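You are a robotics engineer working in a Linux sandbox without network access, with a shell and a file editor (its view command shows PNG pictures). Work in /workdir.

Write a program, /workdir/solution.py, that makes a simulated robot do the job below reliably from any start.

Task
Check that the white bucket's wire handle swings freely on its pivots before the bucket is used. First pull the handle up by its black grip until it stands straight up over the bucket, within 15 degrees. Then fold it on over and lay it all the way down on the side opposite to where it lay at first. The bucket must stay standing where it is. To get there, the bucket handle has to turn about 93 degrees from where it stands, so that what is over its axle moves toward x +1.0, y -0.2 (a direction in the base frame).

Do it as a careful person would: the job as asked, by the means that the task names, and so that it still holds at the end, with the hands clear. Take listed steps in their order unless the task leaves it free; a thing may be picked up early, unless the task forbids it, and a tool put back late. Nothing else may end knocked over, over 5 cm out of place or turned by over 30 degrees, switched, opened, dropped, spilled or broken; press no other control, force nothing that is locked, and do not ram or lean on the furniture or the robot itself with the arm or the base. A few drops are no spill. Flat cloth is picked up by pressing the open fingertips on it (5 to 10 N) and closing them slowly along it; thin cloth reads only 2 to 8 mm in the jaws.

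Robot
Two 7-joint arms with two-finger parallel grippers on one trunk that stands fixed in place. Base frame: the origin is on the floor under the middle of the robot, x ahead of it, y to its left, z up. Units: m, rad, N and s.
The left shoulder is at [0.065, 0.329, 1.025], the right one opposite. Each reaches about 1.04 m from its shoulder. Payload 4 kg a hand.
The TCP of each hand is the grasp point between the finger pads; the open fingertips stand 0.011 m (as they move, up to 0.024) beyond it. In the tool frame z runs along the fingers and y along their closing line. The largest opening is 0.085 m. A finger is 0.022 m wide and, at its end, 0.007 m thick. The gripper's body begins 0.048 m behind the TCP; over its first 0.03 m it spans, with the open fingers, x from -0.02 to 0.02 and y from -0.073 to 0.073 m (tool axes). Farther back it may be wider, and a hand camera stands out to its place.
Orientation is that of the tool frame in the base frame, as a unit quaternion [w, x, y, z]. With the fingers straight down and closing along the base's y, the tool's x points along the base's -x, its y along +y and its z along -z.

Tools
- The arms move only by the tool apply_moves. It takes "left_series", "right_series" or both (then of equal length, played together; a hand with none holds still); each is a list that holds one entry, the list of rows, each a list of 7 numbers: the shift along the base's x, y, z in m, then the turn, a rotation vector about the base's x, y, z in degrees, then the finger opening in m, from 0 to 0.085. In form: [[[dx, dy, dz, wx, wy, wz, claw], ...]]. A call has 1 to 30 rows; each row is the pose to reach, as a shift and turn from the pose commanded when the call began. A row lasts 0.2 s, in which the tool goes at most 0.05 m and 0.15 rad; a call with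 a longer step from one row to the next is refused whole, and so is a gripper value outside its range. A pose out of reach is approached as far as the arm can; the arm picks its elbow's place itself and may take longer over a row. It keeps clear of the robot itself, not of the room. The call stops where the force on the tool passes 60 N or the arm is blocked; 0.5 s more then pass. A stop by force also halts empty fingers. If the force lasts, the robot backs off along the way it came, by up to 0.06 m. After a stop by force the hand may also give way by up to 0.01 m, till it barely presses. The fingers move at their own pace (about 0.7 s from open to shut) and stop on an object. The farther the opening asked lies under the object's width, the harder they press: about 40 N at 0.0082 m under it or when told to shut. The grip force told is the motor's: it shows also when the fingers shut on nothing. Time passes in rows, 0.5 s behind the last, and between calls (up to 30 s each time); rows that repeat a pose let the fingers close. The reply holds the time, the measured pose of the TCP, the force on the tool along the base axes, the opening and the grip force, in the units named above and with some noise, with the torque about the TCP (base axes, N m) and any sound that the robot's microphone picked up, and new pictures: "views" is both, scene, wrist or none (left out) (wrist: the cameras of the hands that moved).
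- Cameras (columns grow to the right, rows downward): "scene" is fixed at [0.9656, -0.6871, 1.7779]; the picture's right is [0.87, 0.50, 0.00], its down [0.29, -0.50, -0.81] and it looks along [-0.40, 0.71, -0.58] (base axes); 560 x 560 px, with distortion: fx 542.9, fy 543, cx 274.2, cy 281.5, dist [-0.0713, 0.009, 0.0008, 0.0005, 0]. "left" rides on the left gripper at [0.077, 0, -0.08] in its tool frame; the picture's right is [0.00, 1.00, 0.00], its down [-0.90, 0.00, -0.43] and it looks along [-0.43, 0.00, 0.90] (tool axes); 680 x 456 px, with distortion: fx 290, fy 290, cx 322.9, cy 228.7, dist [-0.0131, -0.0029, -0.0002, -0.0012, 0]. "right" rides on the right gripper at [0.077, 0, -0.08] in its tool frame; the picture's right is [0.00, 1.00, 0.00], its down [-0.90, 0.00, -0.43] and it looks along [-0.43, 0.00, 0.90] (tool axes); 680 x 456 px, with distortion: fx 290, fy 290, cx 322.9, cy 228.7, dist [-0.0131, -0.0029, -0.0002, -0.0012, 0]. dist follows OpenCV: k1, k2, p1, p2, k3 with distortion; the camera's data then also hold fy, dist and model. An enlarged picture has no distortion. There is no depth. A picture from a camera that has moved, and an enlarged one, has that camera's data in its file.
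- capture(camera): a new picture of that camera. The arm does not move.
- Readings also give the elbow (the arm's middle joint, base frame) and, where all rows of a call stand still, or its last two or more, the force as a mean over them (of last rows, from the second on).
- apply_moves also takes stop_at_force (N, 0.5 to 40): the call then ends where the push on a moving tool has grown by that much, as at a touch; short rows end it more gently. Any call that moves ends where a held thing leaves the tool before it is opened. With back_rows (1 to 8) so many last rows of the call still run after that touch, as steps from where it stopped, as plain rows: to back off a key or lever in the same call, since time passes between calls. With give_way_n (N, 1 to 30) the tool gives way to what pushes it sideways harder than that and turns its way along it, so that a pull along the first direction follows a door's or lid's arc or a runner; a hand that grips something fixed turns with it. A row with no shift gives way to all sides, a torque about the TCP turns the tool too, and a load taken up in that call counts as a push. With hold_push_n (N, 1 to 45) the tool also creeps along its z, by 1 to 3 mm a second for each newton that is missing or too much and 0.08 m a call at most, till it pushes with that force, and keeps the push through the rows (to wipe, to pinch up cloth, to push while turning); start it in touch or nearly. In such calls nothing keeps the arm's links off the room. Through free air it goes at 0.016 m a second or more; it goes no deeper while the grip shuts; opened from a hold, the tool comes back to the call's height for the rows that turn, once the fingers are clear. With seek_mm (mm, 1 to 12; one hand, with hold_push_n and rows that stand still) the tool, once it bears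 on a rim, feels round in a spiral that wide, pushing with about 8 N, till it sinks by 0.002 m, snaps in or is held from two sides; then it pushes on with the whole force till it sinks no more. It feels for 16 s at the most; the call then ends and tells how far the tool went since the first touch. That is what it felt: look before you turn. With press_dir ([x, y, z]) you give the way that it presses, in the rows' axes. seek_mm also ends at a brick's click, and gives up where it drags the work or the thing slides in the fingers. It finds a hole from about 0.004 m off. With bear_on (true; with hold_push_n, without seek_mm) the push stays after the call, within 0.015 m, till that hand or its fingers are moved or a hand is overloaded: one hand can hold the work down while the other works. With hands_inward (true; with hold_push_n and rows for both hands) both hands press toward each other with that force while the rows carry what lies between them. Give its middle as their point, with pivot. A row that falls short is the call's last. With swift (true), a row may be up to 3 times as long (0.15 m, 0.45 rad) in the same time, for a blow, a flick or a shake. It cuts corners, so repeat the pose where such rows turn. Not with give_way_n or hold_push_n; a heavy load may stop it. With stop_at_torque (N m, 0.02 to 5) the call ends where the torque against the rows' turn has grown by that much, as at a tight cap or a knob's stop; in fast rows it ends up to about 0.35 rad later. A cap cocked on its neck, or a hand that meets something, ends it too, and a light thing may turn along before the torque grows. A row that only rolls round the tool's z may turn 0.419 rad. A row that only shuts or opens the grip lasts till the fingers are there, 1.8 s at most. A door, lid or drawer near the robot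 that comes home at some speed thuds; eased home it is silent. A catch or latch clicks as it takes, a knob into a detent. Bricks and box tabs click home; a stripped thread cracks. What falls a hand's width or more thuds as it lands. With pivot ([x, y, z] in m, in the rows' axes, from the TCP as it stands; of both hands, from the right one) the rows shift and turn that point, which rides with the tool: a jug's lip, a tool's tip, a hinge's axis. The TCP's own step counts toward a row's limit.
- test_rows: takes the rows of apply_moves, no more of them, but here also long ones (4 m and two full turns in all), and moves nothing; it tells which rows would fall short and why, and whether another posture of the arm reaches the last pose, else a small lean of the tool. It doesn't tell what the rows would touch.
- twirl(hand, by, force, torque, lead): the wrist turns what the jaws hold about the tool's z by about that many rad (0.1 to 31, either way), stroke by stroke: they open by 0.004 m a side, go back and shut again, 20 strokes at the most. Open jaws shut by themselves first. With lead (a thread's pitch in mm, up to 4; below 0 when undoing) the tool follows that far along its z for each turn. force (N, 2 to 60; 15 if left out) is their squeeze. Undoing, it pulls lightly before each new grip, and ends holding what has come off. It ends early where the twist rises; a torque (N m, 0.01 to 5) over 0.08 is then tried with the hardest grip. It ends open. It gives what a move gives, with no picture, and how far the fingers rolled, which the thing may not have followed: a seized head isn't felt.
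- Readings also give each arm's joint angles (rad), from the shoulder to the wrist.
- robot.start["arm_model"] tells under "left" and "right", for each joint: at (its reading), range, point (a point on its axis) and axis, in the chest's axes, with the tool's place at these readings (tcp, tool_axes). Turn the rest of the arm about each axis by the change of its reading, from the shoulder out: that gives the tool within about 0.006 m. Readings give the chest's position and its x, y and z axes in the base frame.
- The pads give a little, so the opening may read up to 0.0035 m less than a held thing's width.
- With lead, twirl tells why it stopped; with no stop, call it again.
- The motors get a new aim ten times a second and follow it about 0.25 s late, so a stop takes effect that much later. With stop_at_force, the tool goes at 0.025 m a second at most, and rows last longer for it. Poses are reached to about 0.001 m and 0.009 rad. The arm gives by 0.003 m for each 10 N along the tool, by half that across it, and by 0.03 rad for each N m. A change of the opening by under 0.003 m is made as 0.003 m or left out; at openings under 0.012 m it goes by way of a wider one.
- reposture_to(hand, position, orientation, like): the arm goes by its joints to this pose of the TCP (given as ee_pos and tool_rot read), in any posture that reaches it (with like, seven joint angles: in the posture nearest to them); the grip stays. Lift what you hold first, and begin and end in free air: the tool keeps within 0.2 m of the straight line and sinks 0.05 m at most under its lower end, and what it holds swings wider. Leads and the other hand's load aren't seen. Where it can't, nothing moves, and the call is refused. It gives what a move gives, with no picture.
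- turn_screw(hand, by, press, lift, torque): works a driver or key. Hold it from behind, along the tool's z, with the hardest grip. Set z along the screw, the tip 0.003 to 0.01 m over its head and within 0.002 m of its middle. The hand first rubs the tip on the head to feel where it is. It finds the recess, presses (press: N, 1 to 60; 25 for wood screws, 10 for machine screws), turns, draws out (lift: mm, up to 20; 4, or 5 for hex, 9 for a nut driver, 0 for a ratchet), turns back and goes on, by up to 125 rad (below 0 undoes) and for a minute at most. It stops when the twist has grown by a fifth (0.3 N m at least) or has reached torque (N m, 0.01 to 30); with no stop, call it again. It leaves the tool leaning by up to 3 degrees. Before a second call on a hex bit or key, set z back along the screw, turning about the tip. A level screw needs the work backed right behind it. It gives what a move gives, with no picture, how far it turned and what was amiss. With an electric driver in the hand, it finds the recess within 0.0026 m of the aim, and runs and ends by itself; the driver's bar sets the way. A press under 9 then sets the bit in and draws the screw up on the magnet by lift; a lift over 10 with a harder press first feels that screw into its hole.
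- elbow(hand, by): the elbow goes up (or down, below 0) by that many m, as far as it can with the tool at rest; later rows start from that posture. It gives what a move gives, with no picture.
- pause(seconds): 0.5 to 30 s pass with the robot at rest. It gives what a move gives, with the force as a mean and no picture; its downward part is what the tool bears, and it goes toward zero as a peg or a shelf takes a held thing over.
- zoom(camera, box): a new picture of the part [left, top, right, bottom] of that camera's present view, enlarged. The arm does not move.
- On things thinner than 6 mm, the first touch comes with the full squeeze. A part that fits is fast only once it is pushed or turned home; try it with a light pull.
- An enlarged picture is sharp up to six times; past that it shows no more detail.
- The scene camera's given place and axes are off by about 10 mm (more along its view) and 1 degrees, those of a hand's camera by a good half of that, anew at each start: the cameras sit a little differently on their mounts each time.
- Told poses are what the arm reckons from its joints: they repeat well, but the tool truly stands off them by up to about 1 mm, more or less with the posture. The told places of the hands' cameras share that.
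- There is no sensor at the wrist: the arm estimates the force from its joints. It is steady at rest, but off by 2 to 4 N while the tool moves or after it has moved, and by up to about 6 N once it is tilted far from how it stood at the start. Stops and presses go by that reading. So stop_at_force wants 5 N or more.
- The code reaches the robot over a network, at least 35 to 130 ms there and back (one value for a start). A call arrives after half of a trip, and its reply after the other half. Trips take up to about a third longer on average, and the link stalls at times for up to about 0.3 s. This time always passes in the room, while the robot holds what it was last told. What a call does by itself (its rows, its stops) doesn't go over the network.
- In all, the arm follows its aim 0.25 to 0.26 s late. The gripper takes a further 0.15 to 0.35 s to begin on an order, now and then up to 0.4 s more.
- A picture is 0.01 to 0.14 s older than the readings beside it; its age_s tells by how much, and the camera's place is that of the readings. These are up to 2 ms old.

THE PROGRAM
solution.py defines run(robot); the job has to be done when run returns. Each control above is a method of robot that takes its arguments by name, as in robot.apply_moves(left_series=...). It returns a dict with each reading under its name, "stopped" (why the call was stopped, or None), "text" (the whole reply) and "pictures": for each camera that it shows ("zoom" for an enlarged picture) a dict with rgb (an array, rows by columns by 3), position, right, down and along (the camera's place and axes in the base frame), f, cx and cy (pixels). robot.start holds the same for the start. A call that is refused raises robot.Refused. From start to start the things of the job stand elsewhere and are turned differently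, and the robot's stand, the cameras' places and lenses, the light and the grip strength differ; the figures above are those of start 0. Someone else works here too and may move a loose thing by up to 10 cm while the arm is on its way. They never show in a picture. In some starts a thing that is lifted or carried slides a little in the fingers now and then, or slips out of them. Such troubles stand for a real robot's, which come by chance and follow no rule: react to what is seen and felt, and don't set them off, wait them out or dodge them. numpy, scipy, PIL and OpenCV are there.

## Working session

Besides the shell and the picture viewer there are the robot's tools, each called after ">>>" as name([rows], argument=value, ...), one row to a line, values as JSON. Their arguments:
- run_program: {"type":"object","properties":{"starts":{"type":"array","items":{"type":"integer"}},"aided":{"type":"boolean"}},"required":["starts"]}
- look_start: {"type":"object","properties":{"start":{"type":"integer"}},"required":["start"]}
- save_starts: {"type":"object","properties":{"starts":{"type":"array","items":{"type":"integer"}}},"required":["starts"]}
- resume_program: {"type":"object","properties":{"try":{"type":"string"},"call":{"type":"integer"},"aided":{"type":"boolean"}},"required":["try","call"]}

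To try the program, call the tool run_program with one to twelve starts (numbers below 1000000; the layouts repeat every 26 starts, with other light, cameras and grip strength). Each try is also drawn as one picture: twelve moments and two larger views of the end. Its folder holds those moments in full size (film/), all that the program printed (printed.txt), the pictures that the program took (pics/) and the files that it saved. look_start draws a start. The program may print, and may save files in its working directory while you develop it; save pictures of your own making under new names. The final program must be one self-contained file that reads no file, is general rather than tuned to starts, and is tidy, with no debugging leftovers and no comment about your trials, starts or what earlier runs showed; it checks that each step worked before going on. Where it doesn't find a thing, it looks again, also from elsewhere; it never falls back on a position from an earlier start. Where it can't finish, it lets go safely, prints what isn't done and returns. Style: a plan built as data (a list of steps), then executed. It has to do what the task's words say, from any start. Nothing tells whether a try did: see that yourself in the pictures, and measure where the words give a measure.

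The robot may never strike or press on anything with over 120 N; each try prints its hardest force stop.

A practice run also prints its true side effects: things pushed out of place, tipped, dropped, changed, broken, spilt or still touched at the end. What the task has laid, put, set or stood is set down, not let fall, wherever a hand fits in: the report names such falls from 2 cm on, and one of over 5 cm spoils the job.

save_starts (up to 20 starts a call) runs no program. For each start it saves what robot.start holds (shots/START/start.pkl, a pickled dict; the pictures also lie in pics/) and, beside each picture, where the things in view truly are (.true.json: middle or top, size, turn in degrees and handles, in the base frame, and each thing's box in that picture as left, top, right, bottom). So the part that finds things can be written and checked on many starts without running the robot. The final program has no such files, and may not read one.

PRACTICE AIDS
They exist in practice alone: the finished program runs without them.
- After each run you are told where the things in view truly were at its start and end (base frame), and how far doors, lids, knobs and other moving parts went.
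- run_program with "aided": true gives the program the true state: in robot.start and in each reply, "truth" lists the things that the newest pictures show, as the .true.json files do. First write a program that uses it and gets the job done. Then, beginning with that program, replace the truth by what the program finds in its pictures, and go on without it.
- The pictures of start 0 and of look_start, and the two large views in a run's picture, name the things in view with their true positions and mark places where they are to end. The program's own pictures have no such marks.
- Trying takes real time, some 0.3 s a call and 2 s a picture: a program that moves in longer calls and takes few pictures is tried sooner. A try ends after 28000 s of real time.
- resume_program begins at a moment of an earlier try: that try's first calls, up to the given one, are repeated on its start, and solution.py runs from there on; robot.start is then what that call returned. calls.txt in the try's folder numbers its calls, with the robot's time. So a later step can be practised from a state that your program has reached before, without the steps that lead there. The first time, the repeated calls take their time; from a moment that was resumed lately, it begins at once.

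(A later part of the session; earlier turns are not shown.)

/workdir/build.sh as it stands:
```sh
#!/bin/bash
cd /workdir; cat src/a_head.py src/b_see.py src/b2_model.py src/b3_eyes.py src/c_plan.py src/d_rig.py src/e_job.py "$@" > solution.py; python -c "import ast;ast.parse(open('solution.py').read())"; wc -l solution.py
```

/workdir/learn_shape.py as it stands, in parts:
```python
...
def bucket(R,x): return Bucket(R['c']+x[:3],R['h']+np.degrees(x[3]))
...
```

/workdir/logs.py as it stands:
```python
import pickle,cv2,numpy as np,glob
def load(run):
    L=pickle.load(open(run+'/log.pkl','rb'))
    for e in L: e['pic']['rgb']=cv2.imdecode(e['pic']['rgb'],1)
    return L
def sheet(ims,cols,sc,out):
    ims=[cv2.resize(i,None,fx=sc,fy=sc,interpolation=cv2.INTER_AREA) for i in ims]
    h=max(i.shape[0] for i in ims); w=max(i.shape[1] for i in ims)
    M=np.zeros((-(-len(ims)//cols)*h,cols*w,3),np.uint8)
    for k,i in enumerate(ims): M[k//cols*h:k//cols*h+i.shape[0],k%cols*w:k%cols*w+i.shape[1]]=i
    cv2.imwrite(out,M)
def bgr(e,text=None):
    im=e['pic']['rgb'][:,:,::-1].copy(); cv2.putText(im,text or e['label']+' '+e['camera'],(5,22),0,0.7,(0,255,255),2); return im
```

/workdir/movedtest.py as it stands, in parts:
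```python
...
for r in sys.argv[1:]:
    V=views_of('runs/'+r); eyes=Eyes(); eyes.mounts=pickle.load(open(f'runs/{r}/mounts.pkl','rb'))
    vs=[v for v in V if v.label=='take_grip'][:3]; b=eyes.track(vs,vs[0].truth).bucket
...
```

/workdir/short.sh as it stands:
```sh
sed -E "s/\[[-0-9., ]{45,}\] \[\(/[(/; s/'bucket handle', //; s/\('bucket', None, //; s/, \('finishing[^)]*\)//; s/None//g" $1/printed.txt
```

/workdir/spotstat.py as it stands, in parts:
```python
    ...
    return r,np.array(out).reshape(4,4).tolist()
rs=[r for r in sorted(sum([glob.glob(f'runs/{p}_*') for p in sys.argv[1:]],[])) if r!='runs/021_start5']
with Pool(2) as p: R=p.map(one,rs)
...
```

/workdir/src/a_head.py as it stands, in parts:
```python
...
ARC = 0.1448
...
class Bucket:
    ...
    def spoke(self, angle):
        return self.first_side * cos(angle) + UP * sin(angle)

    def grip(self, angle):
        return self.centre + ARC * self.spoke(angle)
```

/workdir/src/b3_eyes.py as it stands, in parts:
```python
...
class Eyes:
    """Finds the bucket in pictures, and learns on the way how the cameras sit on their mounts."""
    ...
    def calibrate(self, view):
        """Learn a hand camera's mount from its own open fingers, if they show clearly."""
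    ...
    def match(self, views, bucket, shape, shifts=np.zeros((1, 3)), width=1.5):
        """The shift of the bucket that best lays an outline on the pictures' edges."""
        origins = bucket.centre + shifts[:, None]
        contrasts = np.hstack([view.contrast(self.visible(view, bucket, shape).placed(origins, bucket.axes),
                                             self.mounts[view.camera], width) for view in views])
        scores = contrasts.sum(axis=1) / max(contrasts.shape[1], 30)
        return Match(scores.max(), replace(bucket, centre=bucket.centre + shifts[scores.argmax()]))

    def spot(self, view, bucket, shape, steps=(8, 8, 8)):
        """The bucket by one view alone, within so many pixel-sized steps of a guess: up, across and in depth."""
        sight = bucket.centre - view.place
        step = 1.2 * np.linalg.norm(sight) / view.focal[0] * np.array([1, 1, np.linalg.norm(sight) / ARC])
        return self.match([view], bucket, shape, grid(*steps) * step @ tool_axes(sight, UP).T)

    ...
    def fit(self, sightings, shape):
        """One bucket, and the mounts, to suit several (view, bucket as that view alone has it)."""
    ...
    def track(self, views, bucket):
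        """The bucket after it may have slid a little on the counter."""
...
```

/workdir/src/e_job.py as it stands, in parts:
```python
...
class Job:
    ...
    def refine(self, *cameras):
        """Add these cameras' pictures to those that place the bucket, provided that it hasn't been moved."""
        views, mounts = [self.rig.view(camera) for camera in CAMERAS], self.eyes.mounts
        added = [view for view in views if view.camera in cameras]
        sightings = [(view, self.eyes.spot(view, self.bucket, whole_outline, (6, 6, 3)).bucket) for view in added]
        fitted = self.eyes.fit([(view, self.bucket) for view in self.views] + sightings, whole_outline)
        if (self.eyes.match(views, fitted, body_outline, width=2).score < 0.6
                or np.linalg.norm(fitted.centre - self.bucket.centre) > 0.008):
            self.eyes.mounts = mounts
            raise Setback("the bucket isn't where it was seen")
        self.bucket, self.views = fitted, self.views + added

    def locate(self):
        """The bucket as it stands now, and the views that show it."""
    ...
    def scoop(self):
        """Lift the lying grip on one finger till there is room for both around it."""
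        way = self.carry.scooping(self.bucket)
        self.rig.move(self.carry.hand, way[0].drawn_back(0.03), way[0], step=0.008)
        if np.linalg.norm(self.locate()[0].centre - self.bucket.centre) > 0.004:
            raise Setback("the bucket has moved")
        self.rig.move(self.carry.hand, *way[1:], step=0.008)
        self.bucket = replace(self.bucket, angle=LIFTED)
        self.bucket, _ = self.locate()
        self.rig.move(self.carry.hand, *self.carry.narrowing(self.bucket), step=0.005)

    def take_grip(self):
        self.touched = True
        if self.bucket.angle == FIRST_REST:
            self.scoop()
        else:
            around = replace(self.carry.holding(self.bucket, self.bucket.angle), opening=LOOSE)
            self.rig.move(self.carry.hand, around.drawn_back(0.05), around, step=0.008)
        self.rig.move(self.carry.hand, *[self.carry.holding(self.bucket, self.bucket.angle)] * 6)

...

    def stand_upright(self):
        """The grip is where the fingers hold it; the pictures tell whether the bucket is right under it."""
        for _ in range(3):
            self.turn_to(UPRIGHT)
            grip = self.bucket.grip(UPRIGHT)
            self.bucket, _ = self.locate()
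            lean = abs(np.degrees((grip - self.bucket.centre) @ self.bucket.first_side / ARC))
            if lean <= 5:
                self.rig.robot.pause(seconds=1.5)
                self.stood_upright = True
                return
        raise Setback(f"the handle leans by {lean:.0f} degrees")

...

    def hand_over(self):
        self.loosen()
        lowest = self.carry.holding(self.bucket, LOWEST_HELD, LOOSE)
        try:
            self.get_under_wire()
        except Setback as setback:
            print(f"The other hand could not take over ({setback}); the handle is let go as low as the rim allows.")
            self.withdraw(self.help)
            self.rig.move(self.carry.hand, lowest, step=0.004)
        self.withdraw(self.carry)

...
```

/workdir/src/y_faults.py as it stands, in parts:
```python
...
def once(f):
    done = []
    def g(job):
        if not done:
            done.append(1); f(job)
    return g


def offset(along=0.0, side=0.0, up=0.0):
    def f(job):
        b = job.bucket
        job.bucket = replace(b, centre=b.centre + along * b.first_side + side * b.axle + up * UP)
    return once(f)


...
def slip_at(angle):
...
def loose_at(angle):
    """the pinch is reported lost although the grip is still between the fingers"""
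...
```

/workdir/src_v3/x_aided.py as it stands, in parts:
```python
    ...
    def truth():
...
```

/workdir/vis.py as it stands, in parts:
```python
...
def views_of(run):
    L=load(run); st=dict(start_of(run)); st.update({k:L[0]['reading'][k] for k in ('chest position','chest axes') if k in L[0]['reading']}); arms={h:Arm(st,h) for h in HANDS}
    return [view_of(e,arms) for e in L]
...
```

>>> run_program(starts=[1043,2018,2025,2026,2027,2028,2029,2030,2031,2032,2033,2034], aided=true)

```text
start 1043: the program ran to its end; ended at 128 s after 60 calls; force stops 0; side effects: none; picture: runs/031_start1043/film.png
truly, at the start (base frame, m): bucket handle middle [0.541, 0.152, 1.138], turned to 93.0 degrees (shut 93.0, open -93.0); bucket middle [0.662, 0.098, 1.032], turned -114.0 degrees
truly, at the end (base frame, m): bucket handle middle [0.774, 0.036, 1.138], turned to -93.0 degrees (shut 93.0, open -93.0); bucket middle [0.656, 0.096, 1.032], turned -117.0 degrees
truly, parts that move: bucket handle turns from 93 (shut) to -93 (open) degrees: 93 at the start, -93 to 93 on the way, -93 at the end; vibrator switch turns from 0 (shut) to 50 (open) degrees: -0 at the start, -0 to -0 on the way, -0 at the end; vibrating plate slides from -2 (shut) to 5 (open) mm: 0 at the start, 0 to 0 on the way, 0 at the end; vibration dial turns from 0 (shut) to 120 (open) degrees: 0 at the start, 0 to 0 on the way, 0 at the end
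survey   t32 err -0.4 0.9 0.2 h-0.2 a -3/-3.0 moved 0 0 0 tilt 0 0.83 0.82 0.79 0.76 0.74
approach t63 err -0.8 -0.1 -0.4 h-0.1 a -3/-3.0 moved 0 0 0 tilt 0 0.93 0.91 0.90 ['left', -42, 26, 1] ['right', -1, 48, 35]
take_gri t66 err -1.3 -0.1 -0.4 h-0.1 a -3/-3.0 moved 0 0 0 tilt 0 0.88
take_gri t74 err -1.4 -0.2 -0.4 h-0.6 a 42/41.7 moved 0 0 0 tilt 0 0.84
   pinch 90.0 0.0203 7.5
stand_up t86 err -1.0 -0.2 -0.4 h-0.6 a 90/88.6 moved -1 -1 0 tilt 0 0.85
   STOP stopped in row 13 (left hand): the held thing left the tool; the comma
   pinch 158.0 0.0195 4.3
hand_ove t101 err -1.8 -0.4 -0.4 h0.5 a 158/157.9 moved -5 -5 0 tilt 0 0.78
hand_ove t107 err -1.8 -0.4 -0.4 h1.6 a 158/152.7 moved -5 -2 0 tilt 0 0.81
   angle 152.5 0.72
lay_down t127 err -1.5 -0.4 -0.4 h2.2 a 183/183.0 moved -6 -2 0 tilt 0 0.91
   angle 183.0 0.90
Done: the handle stood upright and now lies on the other side.

start 2018: the program ran to its end; ended at 118 s after 59 calls; force stops 0; side effects: none; picture: runs/031_start2018/film.png
truly, at the start (base frame, m): bucket handle middle [0.713, -0.191, 1.138], turned to 93.0 degrees (shut 93.0, open -93.0); bucket middle [0.758, -0.066, 1.032], turned -20.0 degrees
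truly, at the end (base frame, m): bucket handle middle [0.805, 0.057, 1.138], turned to -93.0 degrees (shut 93.0, open -93.0); bucket middle [0.759, -0.068, 1.032], turned -20.0 degrees
truly, parts that move: bucket handle turns from 93 (shut) to -93 (open) degrees: 93 at the start, -93 to 93 on the way, -93 at the end; vibrating plate slides from -2 (shut) to 5 (open) mm: 0 at the start, 0 to 0 on the way, 0 at the end; finishing drawer slides from 0 (shut) to 360 (open) mm: 0 at the start, 0 to 0 on the way, 0 at the end
survey   t29 err -0.1 3.3 1.5 h0.1 a -3/-3.0 moved 0 0 0 tilt 0 0.85 0.85 0.83 0.89 0.95
approach t56 err -0.5 0.3 0.8 h0.4 a -3/-3.0 moved 0 0 0 tilt 0 0.80 0.84 0.85 ['right', -15, 26, -1] ['left', 1, 48, 35]
take_gri t59 err -0.4 -0.4 0.8 h0.4 a -3/-3.0 moved 0 0 0 tilt 0 0.85
take_gri t67 err -0.4 -0.7 0.8 h0.4 a 42/42.5 moved 0 0 0 tilt 0 0.82
   pinch 90.0 0.0205 1.5
stand_up t77 err -0.7 -0.8 0.8 h0.4 a 90/90.6 moved -1 -3 0 tilt 0 0.79
   pinch 158.0 0.0205 2.1
hand_ove t92 err 0.3 -0.1 0.8 h1.0 a 158/158.6 moved 0 0 0 tilt 0 0.87
hand_ove t98 err 0.5 -0.7 0.8 h0.7 a 158/152.5 moved 1 -1 0 tilt 0 0.88
   angle 152.0 0.93
lay_down t118 err -0.4 -0.1 0.8 h0.4 a 183/183.0 moved 1 -2 0 tilt 0 0.79
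   angle 183.0 0.62
Done: the handle stood upright and now lies on the other side.

start 2025: the program ran to its end; ended at 126 s after 60 calls; force stops 0; side effects: none; picture: runs/031_start2025/film.png
truly, at the start (base frame, m): bucket handle middle [0.647, 0.125, 1.138], turned to 93.0 degrees (shut 93.0, open -93.0); bucket middle [0.779, 0.116, 1.032], turned -94.0 degrees
truly, at the end (base frame, m): bucket handle middle [0.905, 0.105, 1.138], turned to -93.0 degrees (shut 93.0, open -93.0); bucket middle [0.773, 0.119, 1.032], turned -96.0 degrees
truly, parts that move: bucket handle turns from 93 (shut) to -93 (open) degrees: 93 at the start, -93 to 93 on the way, -93 at the end; vibrating plate slides from -2 (shut) to 5 (open) mm: 0 at the start, 0 to 0 on the way, 0 at the end; large candle wick turns from -85 (shut) to 68 (open) degrees: 0 at the start, 0 to 0 on the way, 0 at the end
survey   t32 err -0.4 1.5 0.4 h0.2 a -3/-3.0 moved 0 0 0 tilt 0 0.85 0.85 0.89 0.83 0.87
approach t64 err -0.8 -1.1 -2.2 h-0.2 a -3/-3.0 moved 0 0 0 tilt 0 0.86 0.89 0.86 ['left', 15, 26, 1] ['right', -1, 55, 22]
take_gri t67 err -1.5 -0.0 -2.2 h-0.2 a -3/-3.0 moved 0 0 0 tilt 0 0.92
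take_gri t75 err -1.3 -0.2 -2.2 h-0.5 a 42/41.5 moved 0 0 0 tilt 0 0.91
   pinch 90.0 0.0205 4.5
stand_up t85 err -2.3 -0.3 -2.2 h-0.5 a 90/89.2 moved -2 0 0 tilt 0 0.87
   STOP stopped in row 18 (left hand): the held thing left the tool; the comma
   pinch 158.0 0.0205 4.4
hand_ove t101 err -1.2 -1.9 -2.2 h0.1 a 158/158.4 moved -2 1 0 tilt 0 0.59
hand_ove t106 err -1.2 -1.0 -2.2 h0.3 a 158/151.9 moved -3 1 0 tilt 0 0.74
   angle 152.0 0.95
lay_down t126 err -0.8 -1.5 -2.2 h1.7 a 183/183.0 moved -6 3 0 tilt 0 0.81
   angle 183.0 0.91
Done: the handle stood upright and now lies on the other side.

start 2026: the program ran to its end; ended at 127 s after 59 calls; force stops 0; side effects: none; picture: runs/031_start2026/film.png
truly, at the start (base frame, m): bucket handle middle [0.72, 0.135, 1.138], turned to 93.0 degrees (shut 93.0, open -93.0); bucket middle [0.758, 0.008, 1.032], turned -163.0 degrees
truly, at the end (base frame, m): bucket handle middle [0.801, -0.118, 1.138], turned to -93.0 degrees (shut 93.0, open -93.0); bucket middle [0.765, 0.01, 1.032], turned -164.0 degrees
truly, parts that move: bucket handle turns from 93 (shut) to -93 (open) degrees: 93 at the start, -93 to 93 on the way, -93 at the end; vibrating plate slides from -2 (shut) to 5 (open) mm: 0 at the start, 0 to 0 on the way, 0 at the end; vibration dial turns from 0 (shut) to 120 (open) degrees: 0 at the start, 0 to 0 on the way, 0 at the end; finishing drawer slides from 0 (shut) to 360 (open) mm: 0 at the start, 0 to 0 on the way, 0 at the end; vibrator switch turns from 0 (shut) to 50 (open) degrees: -0 at the start, -0 to -0 on the way, -0 at the end
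survey   t31 err 1.0 1.9 0.9 h0.4 a -3/-3.0 moved 0 0 0 tilt 0 0.84 0.85 0.89 0.84 0.67
approach t63 err -0.2 1.0 0.0 h-0.2 a -3/-3.0 moved 0 0 0 tilt 0 0.85 0.86 0.86 ['left', 15, 26, 1] ['right', -1, 48, 35]
take_gri t66 err 0.2 0.9 0.0 h-0.2 a -3/-3.0 moved 0 0 0 tilt 0 0.88
take_gri t74 err 0.3 0.7 0.0 h-0.1 a 42/42.2 moved 0 0 0 tilt 0 0.88
   pinch 90.0 0.0203 4.0
stand_up t85 err -0.0 0.5 0.0 h-0.1 a 90/89.8 moved 0 1 0 tilt 0 0.87
   pinch 158.0 0.0203 3.2
hand_ove t101 err -0.2 1.0 0.0 h-1.0 a 158/158.8 moved 1 -1 0 tilt 0 0.70
hand_ove t108 err -0.5 0.8 0.0 h0.3 a 158/152.3 moved 6 1 0 tilt 0 0.85
   angle 152.5 0.89
lay_down t127 err -0.5 0.9 0.0 h1.0 a 183/183.0 moved 7 2 0 tilt 0 0.82
   angle 181.0 0.93
Done: the handle stood upright and now lies on the other side.

start 2027: the program ran to its end; ended at 126 s after 60 calls; force stops 0; side effects: none; picture: runs/031_start2027/film.png
truly, at the start (base frame, m): bucket handle middle [0.65, 0.042, 1.138], turned to 93.0 degrees (shut 93.0, open -93.0); bucket middle [0.778, 0.007, 1.032], turned -105.0 degrees
truly, at the end (base frame, m): bucket handle middle [0.902, -0.028, 1.138], turned to -93.0 degrees (shut 93.0, open -93.0); bucket middle [0.775, 0.012, 1.032], turned -108.0 degrees; vibrating plate middle [1.02, -0.36, 0.989], slid to 0.0 (shut -0.002, open 0.005)
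truly, parts that move: bucket handle turns from 93 (shut) to -93 (open) degrees: 93 at the start, -93 to 93 on the way, -93 at the end; vibrating plate slides from -2 (shut) to 5 (open) mm: 0 at the start, 0 to 0 on the way, 0 at the end
survey   t33 err 0.2 2.2 1.0 h-0.2 a -3/-3.0 moved 0 0 0 tilt 0 0.87 0.87 0.88 0.83 0.82
approach t64 err 0.2 1.3 -0.2 h-0.3 a -3/-3.0 moved 0 0 0 tilt 0 0.87 0.89 0.92 ['left', 0, 26, 1] ['right', -1, 48, 22]
take_gri t67 err 0.3 1.0 -0.2 h-0.3 a -3/-3.0 moved 0 0 0 tilt 0 0.94
take_gri t75 err 0.3 1.1 -0.2 h-0.1 a 42/41.5 moved 0 0 0 tilt 0 0.93
   pinch 90.0 0.0205 3.2
stand_up t85 err -0.4 0.7 -0.2 h-0.1 a 90/89.7 moved -2 1 0 tilt 0 0.95
   STOP stopped in row 16 (left hand): the held thing left the tool; the comma
   pinch 158.0 0.0205 3.3
hand_ove t100 err 0.9 1.5 -0.2 h-0.1 a 158/158.8 moved 0 0 0 tilt 0 0.81
hand_ove t106 err 2.0 0.3 -0.2 h1.1 a 158/152.6 moved -1 4 0 tilt 0 0.86
   angle 152.0 0.81
lay_down t126 err 0.6 1.5 -0.2 h2.1 a 183/183.0 moved -3 5 0 tilt 0 0.84
   angle 183.0 0.89
Done: the handle stood upright and now lies on the other side.

start 2028: the program ran to its end; ended at 125 s after 60 calls; force stops 0; side effects: none; picture: runs/031_start2028/film.png
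truly, at the start (base frame, m): bucket handle middle [0.639, 0.037, 1.138], turned to 93.0 degrees (shut 93.0, open -93.0); bucket middle [0.768, 0.006, 1.032], turned -104.0 degrees
truly, at the end (base frame, m): bucket handle middle [0.89, -0.026, 1.138], turned to -93.0 degrees (shut 93.0, open -93.0); bucket middle [0.763, 0.01, 1.032], turned -106.0 degrees; vibrating plate middle [1.02, -0.36, 0.989], slid to 0.0 (shut -0.002, open 0.005)
truly, parts that move: bucket handle turns from 93 (shut) to -93 (open) degrees: 93 at the start, -93 to 93 on the way, -93 at the end; vibrating plate slides from -2 (shut) to 5 (open) mm: 0 at the start, 0 to 0 on the way, 0 at the end; vibrator switch turns from 0 (shut) to 50 (open) degrees: -0 at the start, -0 to -0 on the way, -0 at the end; vibration dial turns from 0 (shut) to 120 (open) degrees: 0 at the start, 0 to 0 on the way, 0 at the end
survey   t30 err -0.6 2.4 0.5 h0.0 a -3/-3.0 moved 0 0 0 tilt 0 0.76 0.75 0.86 0.85 0.74
approach t61 err -0.2 -0.8 -0.2 h-0.4 a -3/-3.0 moved 0 0 0 tilt 0 0.87 0.85 0.87 ['left', 0, 26, 1] ['right', -1, 48, 22]
take_gri t63 err -0.4 -1.4 -0.2 h-0.4 a -3/-3.0 moved 0 0 0 tilt 0 0.82
take_gri t71 err -0.2 -1.1 -0.2 h-0.1 a 42/41.6 moved 0 0 0 tilt 0 0.79
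   pinch 90.0 0.02 4.0
stand_up t83 err -1.1 -0.8 -0.2 h-0.1 a 90/89.6 moved -3 -1 0 tilt 0 0.84
   STOP stopped in row 13 (left hand): the held thing left the tool; the comma
   pinch 158.0 0.02 4.2
hand_ove t99 err -2.2 -2.0 -0.2 h0.5 a 158/159.0 moved -2 1 0 tilt 0 0.79
hand_ove t106 err -0.5 -0.6 -0.2 h1.0 a 158/152.1 moved -3 2 0 tilt 0 0.64
   angle 151.5 0.88
lay_down t125 err -0.5 -1.0 -0.2 h2.0 a 183/183.0 moved -5 4 0 tilt 0 0.84
   angle 183.0 0.61
Done: the handle stood upright and now lies on the other side.

start 2029: the program ran to its end; ended at 128 s after 60 calls; force stops 0; side effects: none; picture: runs/031_start2029/film.png
truly, at the start (base frame, m): bucket handle middle [0.535, 0.029, 1.138], turned to 93.0 degrees (shut 93.0, open -93.0); bucket middle [0.666, 0.011, 1.032], turned -98.0 degrees
truly, at the end (base frame, m): bucket handle middle [0.791, -0.003, 1.138], turned to -93.0 degrees (shut 93.0, open -93.0); bucket middle [0.659, 0.009, 1.032], turned -95.0 degrees
truly, parts that move: bucket handle turns from 93 (shut) to -93 (open) degrees: 93 at the start, -93 to 93 on the way, -93 at the end; vibrating plate slides from -2 (shut) to 5 (open) mm: 0 at the start, 0 to 0 on the way, 0 at the end; vibrator switch turns from 0 (shut) to 50 (open) degrees: -0 at the start, -0 to -0 on the way, -0 at the end
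survey   t35 err -0.6 1.3 0.1 h0.2 a -3/-3.0 moved 0 0 0 tilt 0 0.90 0.90 0.85 0.89 0.88
approach t63 err -0.2 1.4 -0.6 h0.1 a -3/-3.0 moved 0 0 0 tilt 0 0.88 0.91 0.91 ['right', 0, 26, -1] ['left', 1, 55, 22]
take_gri t66 err -0.6 1.6 -0.6 h0.1 a -3/-3.0 moved 0 0 0 tilt 0 0.89
take_gri t75 err -0.6 1.5 -0.6 h0.2 a 42/42.1 moved 0 0 0 tilt 0 0.87
   pinch 90.0 0.0204 4.8
stand_up t86 err -0.5 1.5 -0.6 h0.2 a 90/89.4 moved -2 0 0 tilt 0 0.81
   STOP stopped in row 10 (right hand): the held thing left the tool; the comm
   pinch 158.0 0.0201 3.8
hand_ove t102 err -1.1 2.4 -0.6 h-0.2 a 158/158.8 moved -2 0 0 tilt 0 0.81
hand_ove t108 err -1.0 1.8 -0.6 h-1.0 a 158/151.1 moved -4 0 0 tilt 0 0.85
   angle 150.5 0.95
lay_down t128 err -0.4 1.7 -0.6 h-2.2 a 183/183.0 moved -7 -2 0 tilt 0 0.84
   angle 183.0 0.73
Done: the handle stood upright and now lies on the other side.

start 2030: the program ran to its end; ended at 123 s after 59 calls; force stops 0; side effects: none; picture: runs/031_start2030/film.png
truly, at the start (base frame, m): bucket handle middle [0.605, -0.054, 1.138], turned to 93.0 degrees (shut 93.0, open -93.0); bucket middle [0.716, 0.018, 1.032], turned -57.0 degrees
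truly, at the end (base frame, m): bucket handle middle [0.825, 0.091, 1.138], turned to -93.0 degrees (shut 93.0, open -93.0); bucket middle [0.718, 0.013, 1.032], turned -54.0 degrees
truly, parts that move: bucket handle turns from 93 (shut) to -93 (open) degrees: 93 at the start, -93 to 93 on the way, -93 at the end; finishing drawer slides from 0 (shut) to 360 (open) mm: 0 at the start, 0 to 0 on the way, 0 at the end
survey   t36 err 1.7 -0.2 -0.1 h-0.2 a -3/-3.0 moved 0 0 0 tilt 0 0.77 0.79 0.86 0.86 0.82
approach t62 err -1.1 0.1 -0.1 h0.2 a -3/-3.0 moved 0 0 0 tilt 0 0.89 0.90 0.89 ['right', -15, 26, -1] ['left', 1, 48, 35]
take_gri t65 err -1.0 0.0 -0.1 h0.2 a -3/-3.0 moved 0 0 0 tilt 0 0.90
take_gri t73 err -0.9 -0.3 -0.1 h0.2 a 42/41.9 moved 0 0 0 tilt 0 0.88
   pinch 90.0 0.0203 4.5
stand_up t84 err -0.7 0.2 -0.1 h0.2 a 90/89.1 moved -1 0 0 tilt 0 0.85
   pinch 158.0 0.0203 4.0
hand_ove t97 err -1.3 -1.1 -0.1 h-0.4 a 158/158.9 moved 2 0 0 tilt 0 0.68
hand_ove t104 err -1.1 1.6 -0.1 h-2.1 a 158/152.8 moved 3 -5 0 tilt 0 0.79
   angle 152.5 0.92
lay_down t123 err -1.6 -0.2 -0.1 h-2.6 a 183/183.0 moved 2 -5 0 tilt 0 0.83
   angle 182.0 0.86
Done: the handle stood upright and now lies on the other side.

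start 2031: the program ran to its end; ended at 124 s after 60 calls; force stops 0; side effects: none; picture: runs/031_start2031/film.png
truly, at the start (base frame, m): bucket handle middle [0.541, 0.152, 1.138], turned to 93.0 degrees (shut 93.0, open -93.0); bucket middle [0.662, 0.098, 1.032], turned -114.0 degrees
truly, at the end (base frame, m): bucket handle middle [0.773, 0.038, 1.138], turned to -93.0 degrees (shut 93.0, open -93.0); bucket middle [0.655, 0.099, 1.032], turned -117.0 degrees
truly, parts that move: bucket handle turns from 93 (shut) to -93 (open) degrees: 93 at the start, -93 to 93 on the way, -93 at the end; vibrating plate slides from -2 (shut) to 5 (open) mm: 0 at the start, 0 to 0 on the way, 0 at the end; vibrator switch turns from 0 (shut) to 50 (open) degrees: -0 at the start, -0 to -0 on the way, -0 at the end; vibration dial turns from 0 (shut) to 120 (open) degrees: 0 at the start, 0 to 0 on the way, 0 at the end
survey   t32 err -0.5 0.5 0.4 h-0.0 a -3/-3.0 moved 0 0 0 tilt 0 0.84 0.85 0.84 0.76 0.84
approach t60 err -0.8 -0.9 -0.6 h-0.2 a -3/-3.0 moved 0 0 0 tilt 0 0.92 0.93 0.93 ['left', -42, 26, 1] ['right', -1, 48, 35]
take_gri t63 err -0.7 -1.0 -0.6 h-0.2 a -3/-3.0 moved 0 0 0 tilt 0 0.93
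take_gri t71 err -0.9 -1.0 -0.6 h-0.7 a 42/41.7 moved 0 0 0 tilt 0 0.93
   pinch 90.0 0.0205 5.2
stand_up t82 err -1.1 -1.0 -0.6 h-0.7 a 90/89.9 moved -4 1 0 tilt 0 0.90
   STOP stopped in row 22 (left hand): the held thing left the tool; the comma
   pinch 158.0 0.02 2.9
hand_ove t96 err 0.7 -1.6 -0.6 h2.3 a 158/158.6 moved -5 0 0 tilt 0 0.73
hand_ove t104 err 1.0 -1.4 -0.6 h2.5 a 158/153.3 moved -6 0 0 tilt 0 0.77
   angle 153.0 0.94
lay_down t124 err -0.9 -1.3 -0.6 h2.8 a 183/183.0 moved -7 1 0 tilt 0 0.91
   angle 182.0 0.91
Done: the handle stood upright and now lies on the other side.

start 2032: the program ran to its end; ended at 122 s after 59 calls; force stops 0; side effects: none; picture: runs/031_start2032/film.png
truly, at the start (base frame, m): bucket handle middle [0.621, 0.036, 1.138], turned to 93.0 degrees (shut 93.0, open -93.0); bucket middle [0.753, 0.044, 1.032], turned -87.0 degrees
truly, at the end (base frame, m): bucket handle middle [0.88, 0.052, 1.138], turned to -93.0 degrees (shut 93.0, open -93.0); bucket middle [0.748, 0.039, 1.032], turned -85.0 degrees
truly, parts that move: bucket handle turns from 93 (shut) to -93 (open) degrees: 93 at the start, -93 to 93 on the way, -93 at the end
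survey   t33 err -0.4 0.2 0.0 h-0.1 a -3/-3.0 moved 0 0 0 tilt 0 0.86 0.85 0.92 0.88 1.00
approach t64 err -0.6 -0.7 -0.5 h-0.3 a -3/-3.0 moved 0 0 0 tilt 0 0.88 0.86 0.87 ['right', 15, 26, -1] ['left', 1, 55, 22]
take_gri t66 err -1.0 -1.0 -0.5 h-0.3 a -3/-3.0 moved 0 0 0 tilt 0 0.86
take_gri t74 err -0.9 -1.1 -0.5 h-0.4 a 42/41.8 moved 0 0 0 tilt 0 0.88
   pinch 90.0 0.0205 2.9
stand_up t85 err -1.5 -1.3 -0.5 h-0.4 a 90/89.8 moved -2 0 0 tilt 0 0.87
   pinch 158.0 0.0205 3.2
hand_ove t98 err -1.1 -1.3 -0.5 h-0.2 a 158/158.5 moved -1 0 0 tilt 0 0.75
hand_ove t104 err -1.0 -0.3 -0.5 h-1.3 a 158/150.9 moved -2 -3 0 tilt 0 0.81
   angle 150.5 0.87
lay_down t122 err -0.3 -0.6 -0.5 h-2.3 a 183/183.0 moved -5 -5 0 tilt 0 0.81
   angle 183.0 0.90
Done: the handle stood upright and now lies on the other side.

start 2033: the program ran to its end; ended at 128 s after 59 calls; force stops 0; side effects: none; picture: runs/031_start2033/film.png
truly, at the start (base frame, m): bucket handle middle [0.633, -0.065, 1.138], turned to 93.0 degrees (shut 93.0, open -93.0); bucket middle [0.763, -0.039, 1.032], turned -78.0 degrees
truly, at the end (base frame, m): bucket handle middle [0.886, -0.013, 1.138], turned to -93.0 degrees (shut 93.0, open -93.0); bucket middle [0.757, -0.045, 1.032], turned -76.0 degrees
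truly, parts that move: bucket handle turns from 93 (shut) to -93 (open) degrees: 93 at the start, -93 to 93 on the way, -93 at the end; finishing drawer slides from 0 (shut) to 360 (open) mm: 0 at the start, 0 to 0 on the way, 0 at the end; vibrating plate slides from -2 (shut) to 5 (open) mm: 0 at the start, 0 to 0 on the way, 0 at the end
survey   t32 err -0.2 1.7 -0.8 h0.0 a -3/-3.0 moved 0 0 0 tilt 0 0.91 0.92 0.89 0.90 0.89
approach t65 err -1.0 0.0 -0.8 h0.1 a -3/-3.0 moved 0 0 0 tilt 0 0.82 0.82 0.87 ['right', 0, 26, -1] ['left', 1, 48, 22]
take_gri t68 err -0.7 -0.8 -0.8 h0.1 a -3/-3.0 moved 0 0 0 tilt 0 0.83
take_gri t76 err -0.9 -0.6 -0.8 h-0.1 a 42/41.6 moved 0 0 0 tilt 0 0.88
   pinch 90.0 0.0205 4.8
stand_up t87 err -0.7 -0.5 -0.8 h-0.1 a 90/89.1 moved -2 0 0 tilt 0 0.85
   pinch 158.0 0.0201 4.4
hand_ove t102 err -1.3 -1.0 -0.8 h0.0 a 158/158.2 moved -2 0 0 tilt 0 0.84
hand_ove t108 err -2.2 1.3 -0.8 h-1.4 a 158/152.6 moved -3 -5 0 tilt 0 0.94
   angle 151.5 0.77
lay_down t128 err -0.6 -1.1 -0.8 h-2.3 a 183/183.0 moved -6 -6 0 tilt 0 0.77
   angle 183.0 0.76
Done: the handle stood upright and now lies on the other side.

start 2034: the program ran to its end; ended at 124 s after 59 calls; force stops 0; side effects: none; picture: runs/031_start2034/film.png
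truly, at the start (base frame, m): bucket handle middle [0.749, 0.256, 1.138], turned to 93.0 degrees (shut 93.0, open -93.0); bucket middle [0.776, 0.126, 1.032], turned -168.0 degrees
truly, at the end (base frame, m): bucket handle middle [0.803, -0.002, 1.138], turned to -93.0 degrees (shut 93.0, open -93.0); bucket middle [0.779, 0.129, 1.032], turned -170.0 degrees
truly, parts that move: bucket handle turns from 93 (shut) to -93 (open) degrees: 93 at the start, -93 to 93 on the way, -93 at the end
survey   t32 err 0.3 -0.4 0.6 h-0.1 a -3/-3.0 moved 0 0 0 tilt 0 0.86 0.86 0.91 0.89 1.00
approach t61 err -0.4 0.2 0.4 h-0.4 a -3/-3.0 moved 0 0 0 tilt 0 0.86 0.88 0.88 ['left', 15, 26, 1] ['right', -1, 48, 35]
take_gri t64 err -0.3 0.3 0.4 h-0.4 a -3/-3.0 moved 0 0 0 tilt 0 0.90
take_gri t72 err 0.1 -0.1 0.4 h-0.3 a 42/42.0 moved 0 0 0 tilt 0 0.90
   pinch 90.0 0.0203 3.8
stand_up t84 err -0.6 0.3 0.4 h-0.3 a 90/89.9 moved -1 1 0 tilt 0 0.90
   pinch 158.0 0.0203 4.1
hand_ove t97 err -0.7 0.2 0.4 h0.5 a 158/158.5 moved 1 1 0 tilt 0 0.81
hand_ove t104 err -0.4 0.2 0.4 h1.2 a 158/152.5 moved 3 2 0 tilt 0 0.88
   angle 152.5 0.96
lay_down t123 err 0.2 -0.1 0.4 h1.2 a 183/183.0 moved 3 3 0 tilt 0 0.86
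   angle 183.0 0.86
Done: the handle stood upright and now lies on the other side.
```

```bash
cd /workdir && cat > trkstat.py <<'EOF'
exec(open('vis.py').read())
from multiprocessing import Pool
def one(r):
    V=views_of(r); eyes=Eyes(); eyes.mounts=pickle.load(open(f'{r}/mounts.pkl','rb'))
    P=open(r+'/printed.txt').read(); z=float([l for l in P.splitlines() if l.startswith('approach')][-1].split()[5])/1000
    vs=[v for v in V if v.label in('take_grip','stand_upright','hand_over','lay_down')]; out=[]
    for i in range(0,len(vs),3):
        g=vs[i:i+3]; T=replace(g[0].truth,centre=g[0].truth.centre+[0,0,z])
        b=eyes.track(g,T).bucket
        f=[eyes.track(g,replace(T,centre=T.centre+d)).bucket for d in np.array([[.06,0,0],[-.06,0,0],[0,.06,0],[0,-.06,0]])]
        f=[x for x in f if np.linalg.norm(x.centre-T.centre)>0.008]
        out.append([eyes.match(g,b,body_outline,width=w).score for w in (1.5,2.5,3.5)]+[max(eyes.match(g,x,body_outline,width=w).score for x in f) for w in (1.5,2.5,3.5)])
    out=np.array(out); return r,np.r_[out[:,:3].min(0),out[:,3:].max(0)]
rs=[r for r in sorted(sum([glob.glob(f'runs/{p}_*') for p in sys.argv[1:]],[])) if r not in('runs/030_start1043',)]
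with Pool(2) as p: R=p.map(one,rs)
for x in R: print(*x)
M=np.array([x[1] for x in R]); print(M[:,:3].min(0),M[:,3:].max(0))
EOF
time python trkstat.py 031 030
```

```text
runs/030_start2014 [0.78 0.78 0.72 0.26 0.3  0.34]
runs/030_start2015 [0.8  0.83 0.82 0.38 0.44 0.46]
runs/030_start2016 [0.77 0.8  0.76 0.43 0.48 0.5 ]
runs/030_start2017 [0.73 0.79 0.76 0.36 0.44 0.47]
runs/030_start2018 [0.79 0.78 0.73 0.3  0.33 0.34]
runs/030_start2019 [0.76 0.8  0.75 0.35 0.39 0.4 ]
runs/030_start2020 [0.85 0.86 0.88 0.52 0.61 0.61]
runs/030_start2021 [0.74 0.72 0.68 0.29 0.29 0.36]
runs/030_start2022 [0.74 0.74 0.71 0.4  0.43 0.49]
runs/030_start2023 [0.77 0.79 0.79 0.38 0.4  0.38]
runs/030_start2024 [0.79 0.82 0.86 0.39 0.45 0.5 ]
runs/031_start1043 [0.78 0.8  0.78 0.45 0.53 0.53]
runs/031_start2018 [0.78 0.76 0.71 0.31 0.36 0.39]
runs/031_start2025 [0.59 0.68 0.69 0.41 0.48 0.47]
runs/031_start2026 [0.71 0.73 0.74 0.37 0.39 0.39]
runs/031_start2027 [0.81 0.84 0.78 0.5  0.55 0.59]
runs/031_start2028 [0.65 0.72 0.62 0.35 0.39 0.43]
runs/031_start2029 [0.81 0.81 0.76 0.29 0.33 0.39]
runs/031_start2030 [0.69 0.67 0.65 0.44 0.53 0.55]
runs/031_start2031 [0.74 0.81 0.77 0.4  0.49 0.56]
runs/031_start2032 [0.74 0.77 0.76 0.43 0.46 0.46]
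runs/031_start2033 [0.79 0.82 0.83 0.39 0.44 0.46]
runs/031_start2034 [0.81 0.82 0.76 0.33 0.36 0.4 ]
[0.59 0.67 0.62] [0.52 0.61 0.61]
real	0m39.593s
user	1m13.080s
sys	0m2.574s
```

```bash
cd /workdir && cat > prefit.py <<'EOF'
exec(open('vis.py').read())
from multiprocessing import Pool
def one(r):
    V=views_of(r); eyes=Eyes(); T=V[0].truth
    for v in V[:2]: eyes.calibrate(v)
    look=[v for v in V if v.label=='survey'][1:4]
    b=eyes.fit([(v,eyes.spot(v,T,rough_outline).bucket) for v in look],rough_outline); b=replace(b,heading=T.heading); b=eyes.fit([(v,b) for v in look],whole_outline)
    ap=[v for v in V if v.label=='approach']
    g=ap[:3] if ap[0].camera=='scene' else [look[0]]+ap[:2]
    m=eyes.track(g,b)
    return r,np.r_[m.score,1000*np.linalg.norm(m.bucket.centre-b.centre)]
rs=[r for r in sorted(sum([glob.glob(f'runs/{p}_*') for p in sys.argv[1:]],[])) if r!='runs/021_start5']
with Pool(2) as p: R=p.map(one,rs)
print(np.array([x[1] for x in R]).T)
EOF
time python prefit.py 031 030 020 021
```

```text
[[0.85 0.92 0.88 0.86 0.87 0.78 0.92 0.67 0.89 0.83 0.86 0.85 0.8  0.7  0.6  0.84 0.88 0.92 0.89 0.84 0.71 0.87 0.88 0.65 0.85 0.92 0.86 0.82 0.81 0.8  0.9  0.62 0.82 0.83 0.86 0.75 0.85 0.79 0.88
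  0.82 0.81 0.85]
 [2.33 2.08 1.35 1.38 0.61 0.6  1.47 3.25 0.9  1.11 2.19 1.23 2.21 1.72 2.43 0.16 1.82 1.26 1.28 0.87 2.82 0.32 1.02 1.99 0.68 1.03 1.35 0.41 1.29 2.66 1.09 2.12 1.78 0.78 1.08 3.4  0.26 0.83 0.91
  0.67 2.19 0.52]]
real	1m7.466s
user	1m55.864s
sys	0m6.780s
```

```bash
cd /workdir && python - <<'EOF'
s=open('src/e_job.py').read()
old='''        if (self.eyes.match(views, fitted, body_outline, width=2).score < 0.6
                or np.linalg.norm(fitted.centre - self.bucket.centre) > 0.008):
'''
new='''        now = self.eyes.track(views, fitted)
        if now.score < 0.5 or now.bucket.away_from(fitted) > 0.004 or fitted.away_from(self.bucket) > 0.008:
'''
assert old in s; s=s.replace(old,new)
old="if np.linalg.norm(self.locate()[0].centre - self.bucket.centre) > 0.004:"
assert old in s; s=s.replace(old,"if self.locate()[0].away_from(self.bucket) > 0.004:")
open('src/e_job.py','w').write(s)
s=open('src/a_head.py').read()
old='''        return self.centre + ARC * self.spoke(angle)
'''
assert old in s
s=s.replace(old,old+'''
    def away_from(self, other):
        return np.linalg.norm(self.centre - other.centre)
''')
open('src/a_head.py','w').write(s)
EOF
for f in a_head b_see b2_model b3_eyes c_plan d_rig e_job; do echo "== $f"; head -4 src/$f.py | cat -A | cut -c1-90; echo ...; tail -5 src/$f.py | cat -A | cut -c1-90; done; cat src/y_faults.py src/z1.py
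```

```text
== a_head
"""Swing a bucket's wire handle up, over and down onto the other side.$
$
One hand (the carrier) pinches the black grip lightly, so that it can turn between the pad
stands the handle upright and folds it on over. The rim keeps those fingers from going all
...
$
    def away_from(self, other):$
        return np.linalg.norm(self.centre - other.centre)$
$
$
== b_see
$
# ---------------------------------------------------------------- seeing$
$
class View:$
...
@dataclass(frozen=True, order=True)$
class Match:$
    """A bucket, and from -1 to 1 how well pictures show it so."""$
    score: float$
    bucket: Bucket = field(compare=False)$
== b2_model
$
$
# Edges of an open finger against the room, in mm in the tool frame: from, to, number of p
FINGER_EDGES = (((10.0, -49.0, 9.7), (9.4, -43.5, 10.3), 4), ((7.2, -43.3, 12.2), (-4.7, -
...
    return edges[(np.linalg.norm(rays[..., :2], axis=-1) >= body).all(axis=0)]$
$
$
def whole_outline(eye, angle):$
    return body_outline(eye, angle) + grip_outline(eye, angle)$
== b3_eyes
$
$
def grid(*counts):$
    return np.array(list(itertools.product(*(range(-n, n + 1) for n in counts))), float)$
...
$
    def find_grip(self, views, buckets):$
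        """The one among these buckets whose grip the views show best, give or take a few 
        shifts = grid(2, 2, 0) * 0.0012$
        return max(Match(self.match(views, b, grip_outline, shifts, width=2).score, b) for
== c_plan
# ---------------------------------------------------------------- where the hands go$
$
def lookout(hand, place, centre):$
    """The pose that puts a hand's camera at one of the LOOKOUTS, facing the bucket."""$
...
            if apart > 0.02:$
                pairs.append((merit_a + merit_b + min(apart, 0.07) / 0.1, carry, first_a, 
    return max(pairs, key=lambda p: p[0])[1:] if pairs else None$
$
$
== d_rig
$
$
# ---------------------------------------------------------------- moving$
$
...
    def swing(self, hand, goal, joints):$
        """Go by the joints to a pose in free air, ending in about this posture."""$
        x, y, z, w = Rotation.from_matrix(goal.axes).as_quat().tolist()$
        self._call(hand, replace(goal, opening=self.aim[hand].opening), self.robot.repostu
                   position=goal.place.tolist(), orientation=[w, x, y, z], like=joints.tol
== e_job
$
$
# ---------------------------------------------------------------- the job$
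$
...
        print("Not done: " + "; ".join(step.purpose for step in undone) + ".")$
    elif job.stood_upright:$
        print("Done: the handle stood upright and now lies on the other side.")$
    else:$
        print("Not done: the handle lies on the other side, but went over before it was se


PIVOTS = {0: [0.768, 0.006], 1: [0.666, 0.011], 2: [0.716, 0.018], 3: [0.662, 0.098], 4: [0.753, 0.044], 5: [0.763, -0.039], 6: [0.776, 0.126], 7: [0.722, 0.111], 8: [0.748, -0.04], 9: [0.74, 0.038], 10: [0.726, -0.059], 11: [0.699, 0.137], 12: [0.72, -0.106], 13: [0.72, -0.002], 14: [0.712, 0.232], 15: [0.732, -0.058], 16: [0.758, -0.066], 17: [0.696, 0.027], 18: [0.741, 0.163], 19: [0.726, 0.175], 20: [0.691, -0.006], 21: [0.744, -0.048], 22: [0.712, 0.033], 23: [0.779, 0.116], 24: [0.758, 0.008], 25: [0.778, 0.007]}
_plain = run


def once(f):
    done = []
    def g(job):
        if not done:
            done.append(1); f(job)
    return g


def offset(along=0.0, side=0.0, up=0.0):
    def f(job):
        b = job.bucket
        job.bucket = replace(b, centre=b.centre + along * b.first_side + side * b.axle + up * UP)
    return once(f)


def offset_z(up):
    """a height error that the pictures don't reveal"""
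    def f(job):
        grip, pose = Bucket.grip, Help.pose
        Bucket.grip = lambda s, a: grip(s, a) + up * UP
        Help.pose = lambda s, b, r, h: pose(s, b, r, h + up)
    return once(f)


def slip_at(angle):
    def f(job):
        job.turn_to(angle)
        a = job.rig.aim[job.carry.hand]
        wide = replace(a, opening=0.085)
        job.rig.move(job.carry.hand, *[wide] * 8)
        job.rig.move(job.carry.hand, *[a] * 8)
        job.turn_to(90 if angle < 90 else 158)
    return once(f)


def loose_at(angle):
    """the pinch is reported lost although the grip is still between the fingers"""
    def f(job):
        job.turn_to(angle)
        job.rig.move(job.carry.hand, *[job.carry.holding(job.bucket, angle, 0.025)] * 4)
        raise Setback("(injected loose)")
    return once(f)


def fail(job):
    raise Setback("(injected)")


def no_helper(job):
    Help.outward_ = Help.outward
    pose = Help.pose
    Help.pose = lambda s, b, r, h: pose(s, b, r + 0.02, h)


def run(robot):
    t = [t for t in robot.start["truth"] if t["name"] == "bucket handle"][0]
    layout = min(PIVOTS, key=lambda i: np.linalg.norm(np.array(PIVOTS[i]) - t["pivot"][:2]))
    name, hooks = FAULTS(layout)
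    print("FAULT", name)
    HOOKS.update(hooks)
    _plain(robot)


def trace(job):
    hand = job.carry.hand
    def show(what):
        job.rig.view(hand); T = DEV["truth"]
        print(what, "angle %.1f moved %.0f %.0f %.0f heading %.1f" % (T.angle, *(1000 * (T.centre - DEV["first"].centre)), T.heading))
    DEV["label"] = "trace"
    show("pinched")
    job.loosen(); show("loose")
    way = job.carry.lowering(job.bucket, LOOSE)
    for i in (3, 6, len(way) - 3, len(way) - 2, len(way) - 1):
        job.rig.move(hand, *way[DEV.get("i", 0):i + 1], step=0.005); DEV["i"] = i + 1; show(f"low {i}")
    job.withdraw(job.carry); show("out")
    job.laid_over = True


def FAULTS(i):
    return "trace", dict(take_grip=trace)
```

```bash
cd /workdir && cat > build.sh <<'EOF'
#!/bin/bash
cd /workdir
python - "$@" <<'PY'
import ast, sys
parts = [f"src/{n}.py" for n in "a_head b_see b2_model b3_eyes c_plan d_rig e_job".split()] + sys.argv[1:]
text = "\n\n\n".join(open(p).read().strip("\n") for p in parts) + "\n"
ast.parse(text)
open("solution.py", "w").write(text)
print(text.count("\n"), "lines; longest", max(map(len, text.splitlines())))
PY
EOF
cat > src/z1.py <<'EOF'
def FAULTS(i):
    return {
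        0: ("survey off 12 along", dict(survey=offset(along=0.012))),
        1: ("survey off -7 along", dict(survey=offset(along=-0.007))),
        2: ("survey off 70 side", dict(survey=offset(side=0.07))),
        3: ("slip at 65", dict(take_grip=slip_at(65))),
        4: ("slip at 120", dict(stand_upright=slip_at(120))),
        5: ("loose at 70", dict(take_grip=loose_at(70))),
        6: ("loose at 130", dict(stand_upright=loose_at(130))),
        7: ("approach off -30", dict(approach=offset(along=-0.03))),
        8: ("fail while pinched", dict(take_grip=once(fail))),
        9: ("approach off 10 side", dict(approach=offset(side=0.01, along=-0.008))),
        10: ("fail after fold", dict(fold_over=once(fail))),
        22: ("loose at 50", dict(take_grip=loose_at(50))),
    }[i]
EOF
./build.sh src/x_dev.py src/y_faults.py src/z1.py
```

```text
1181 lines; longest 524
```

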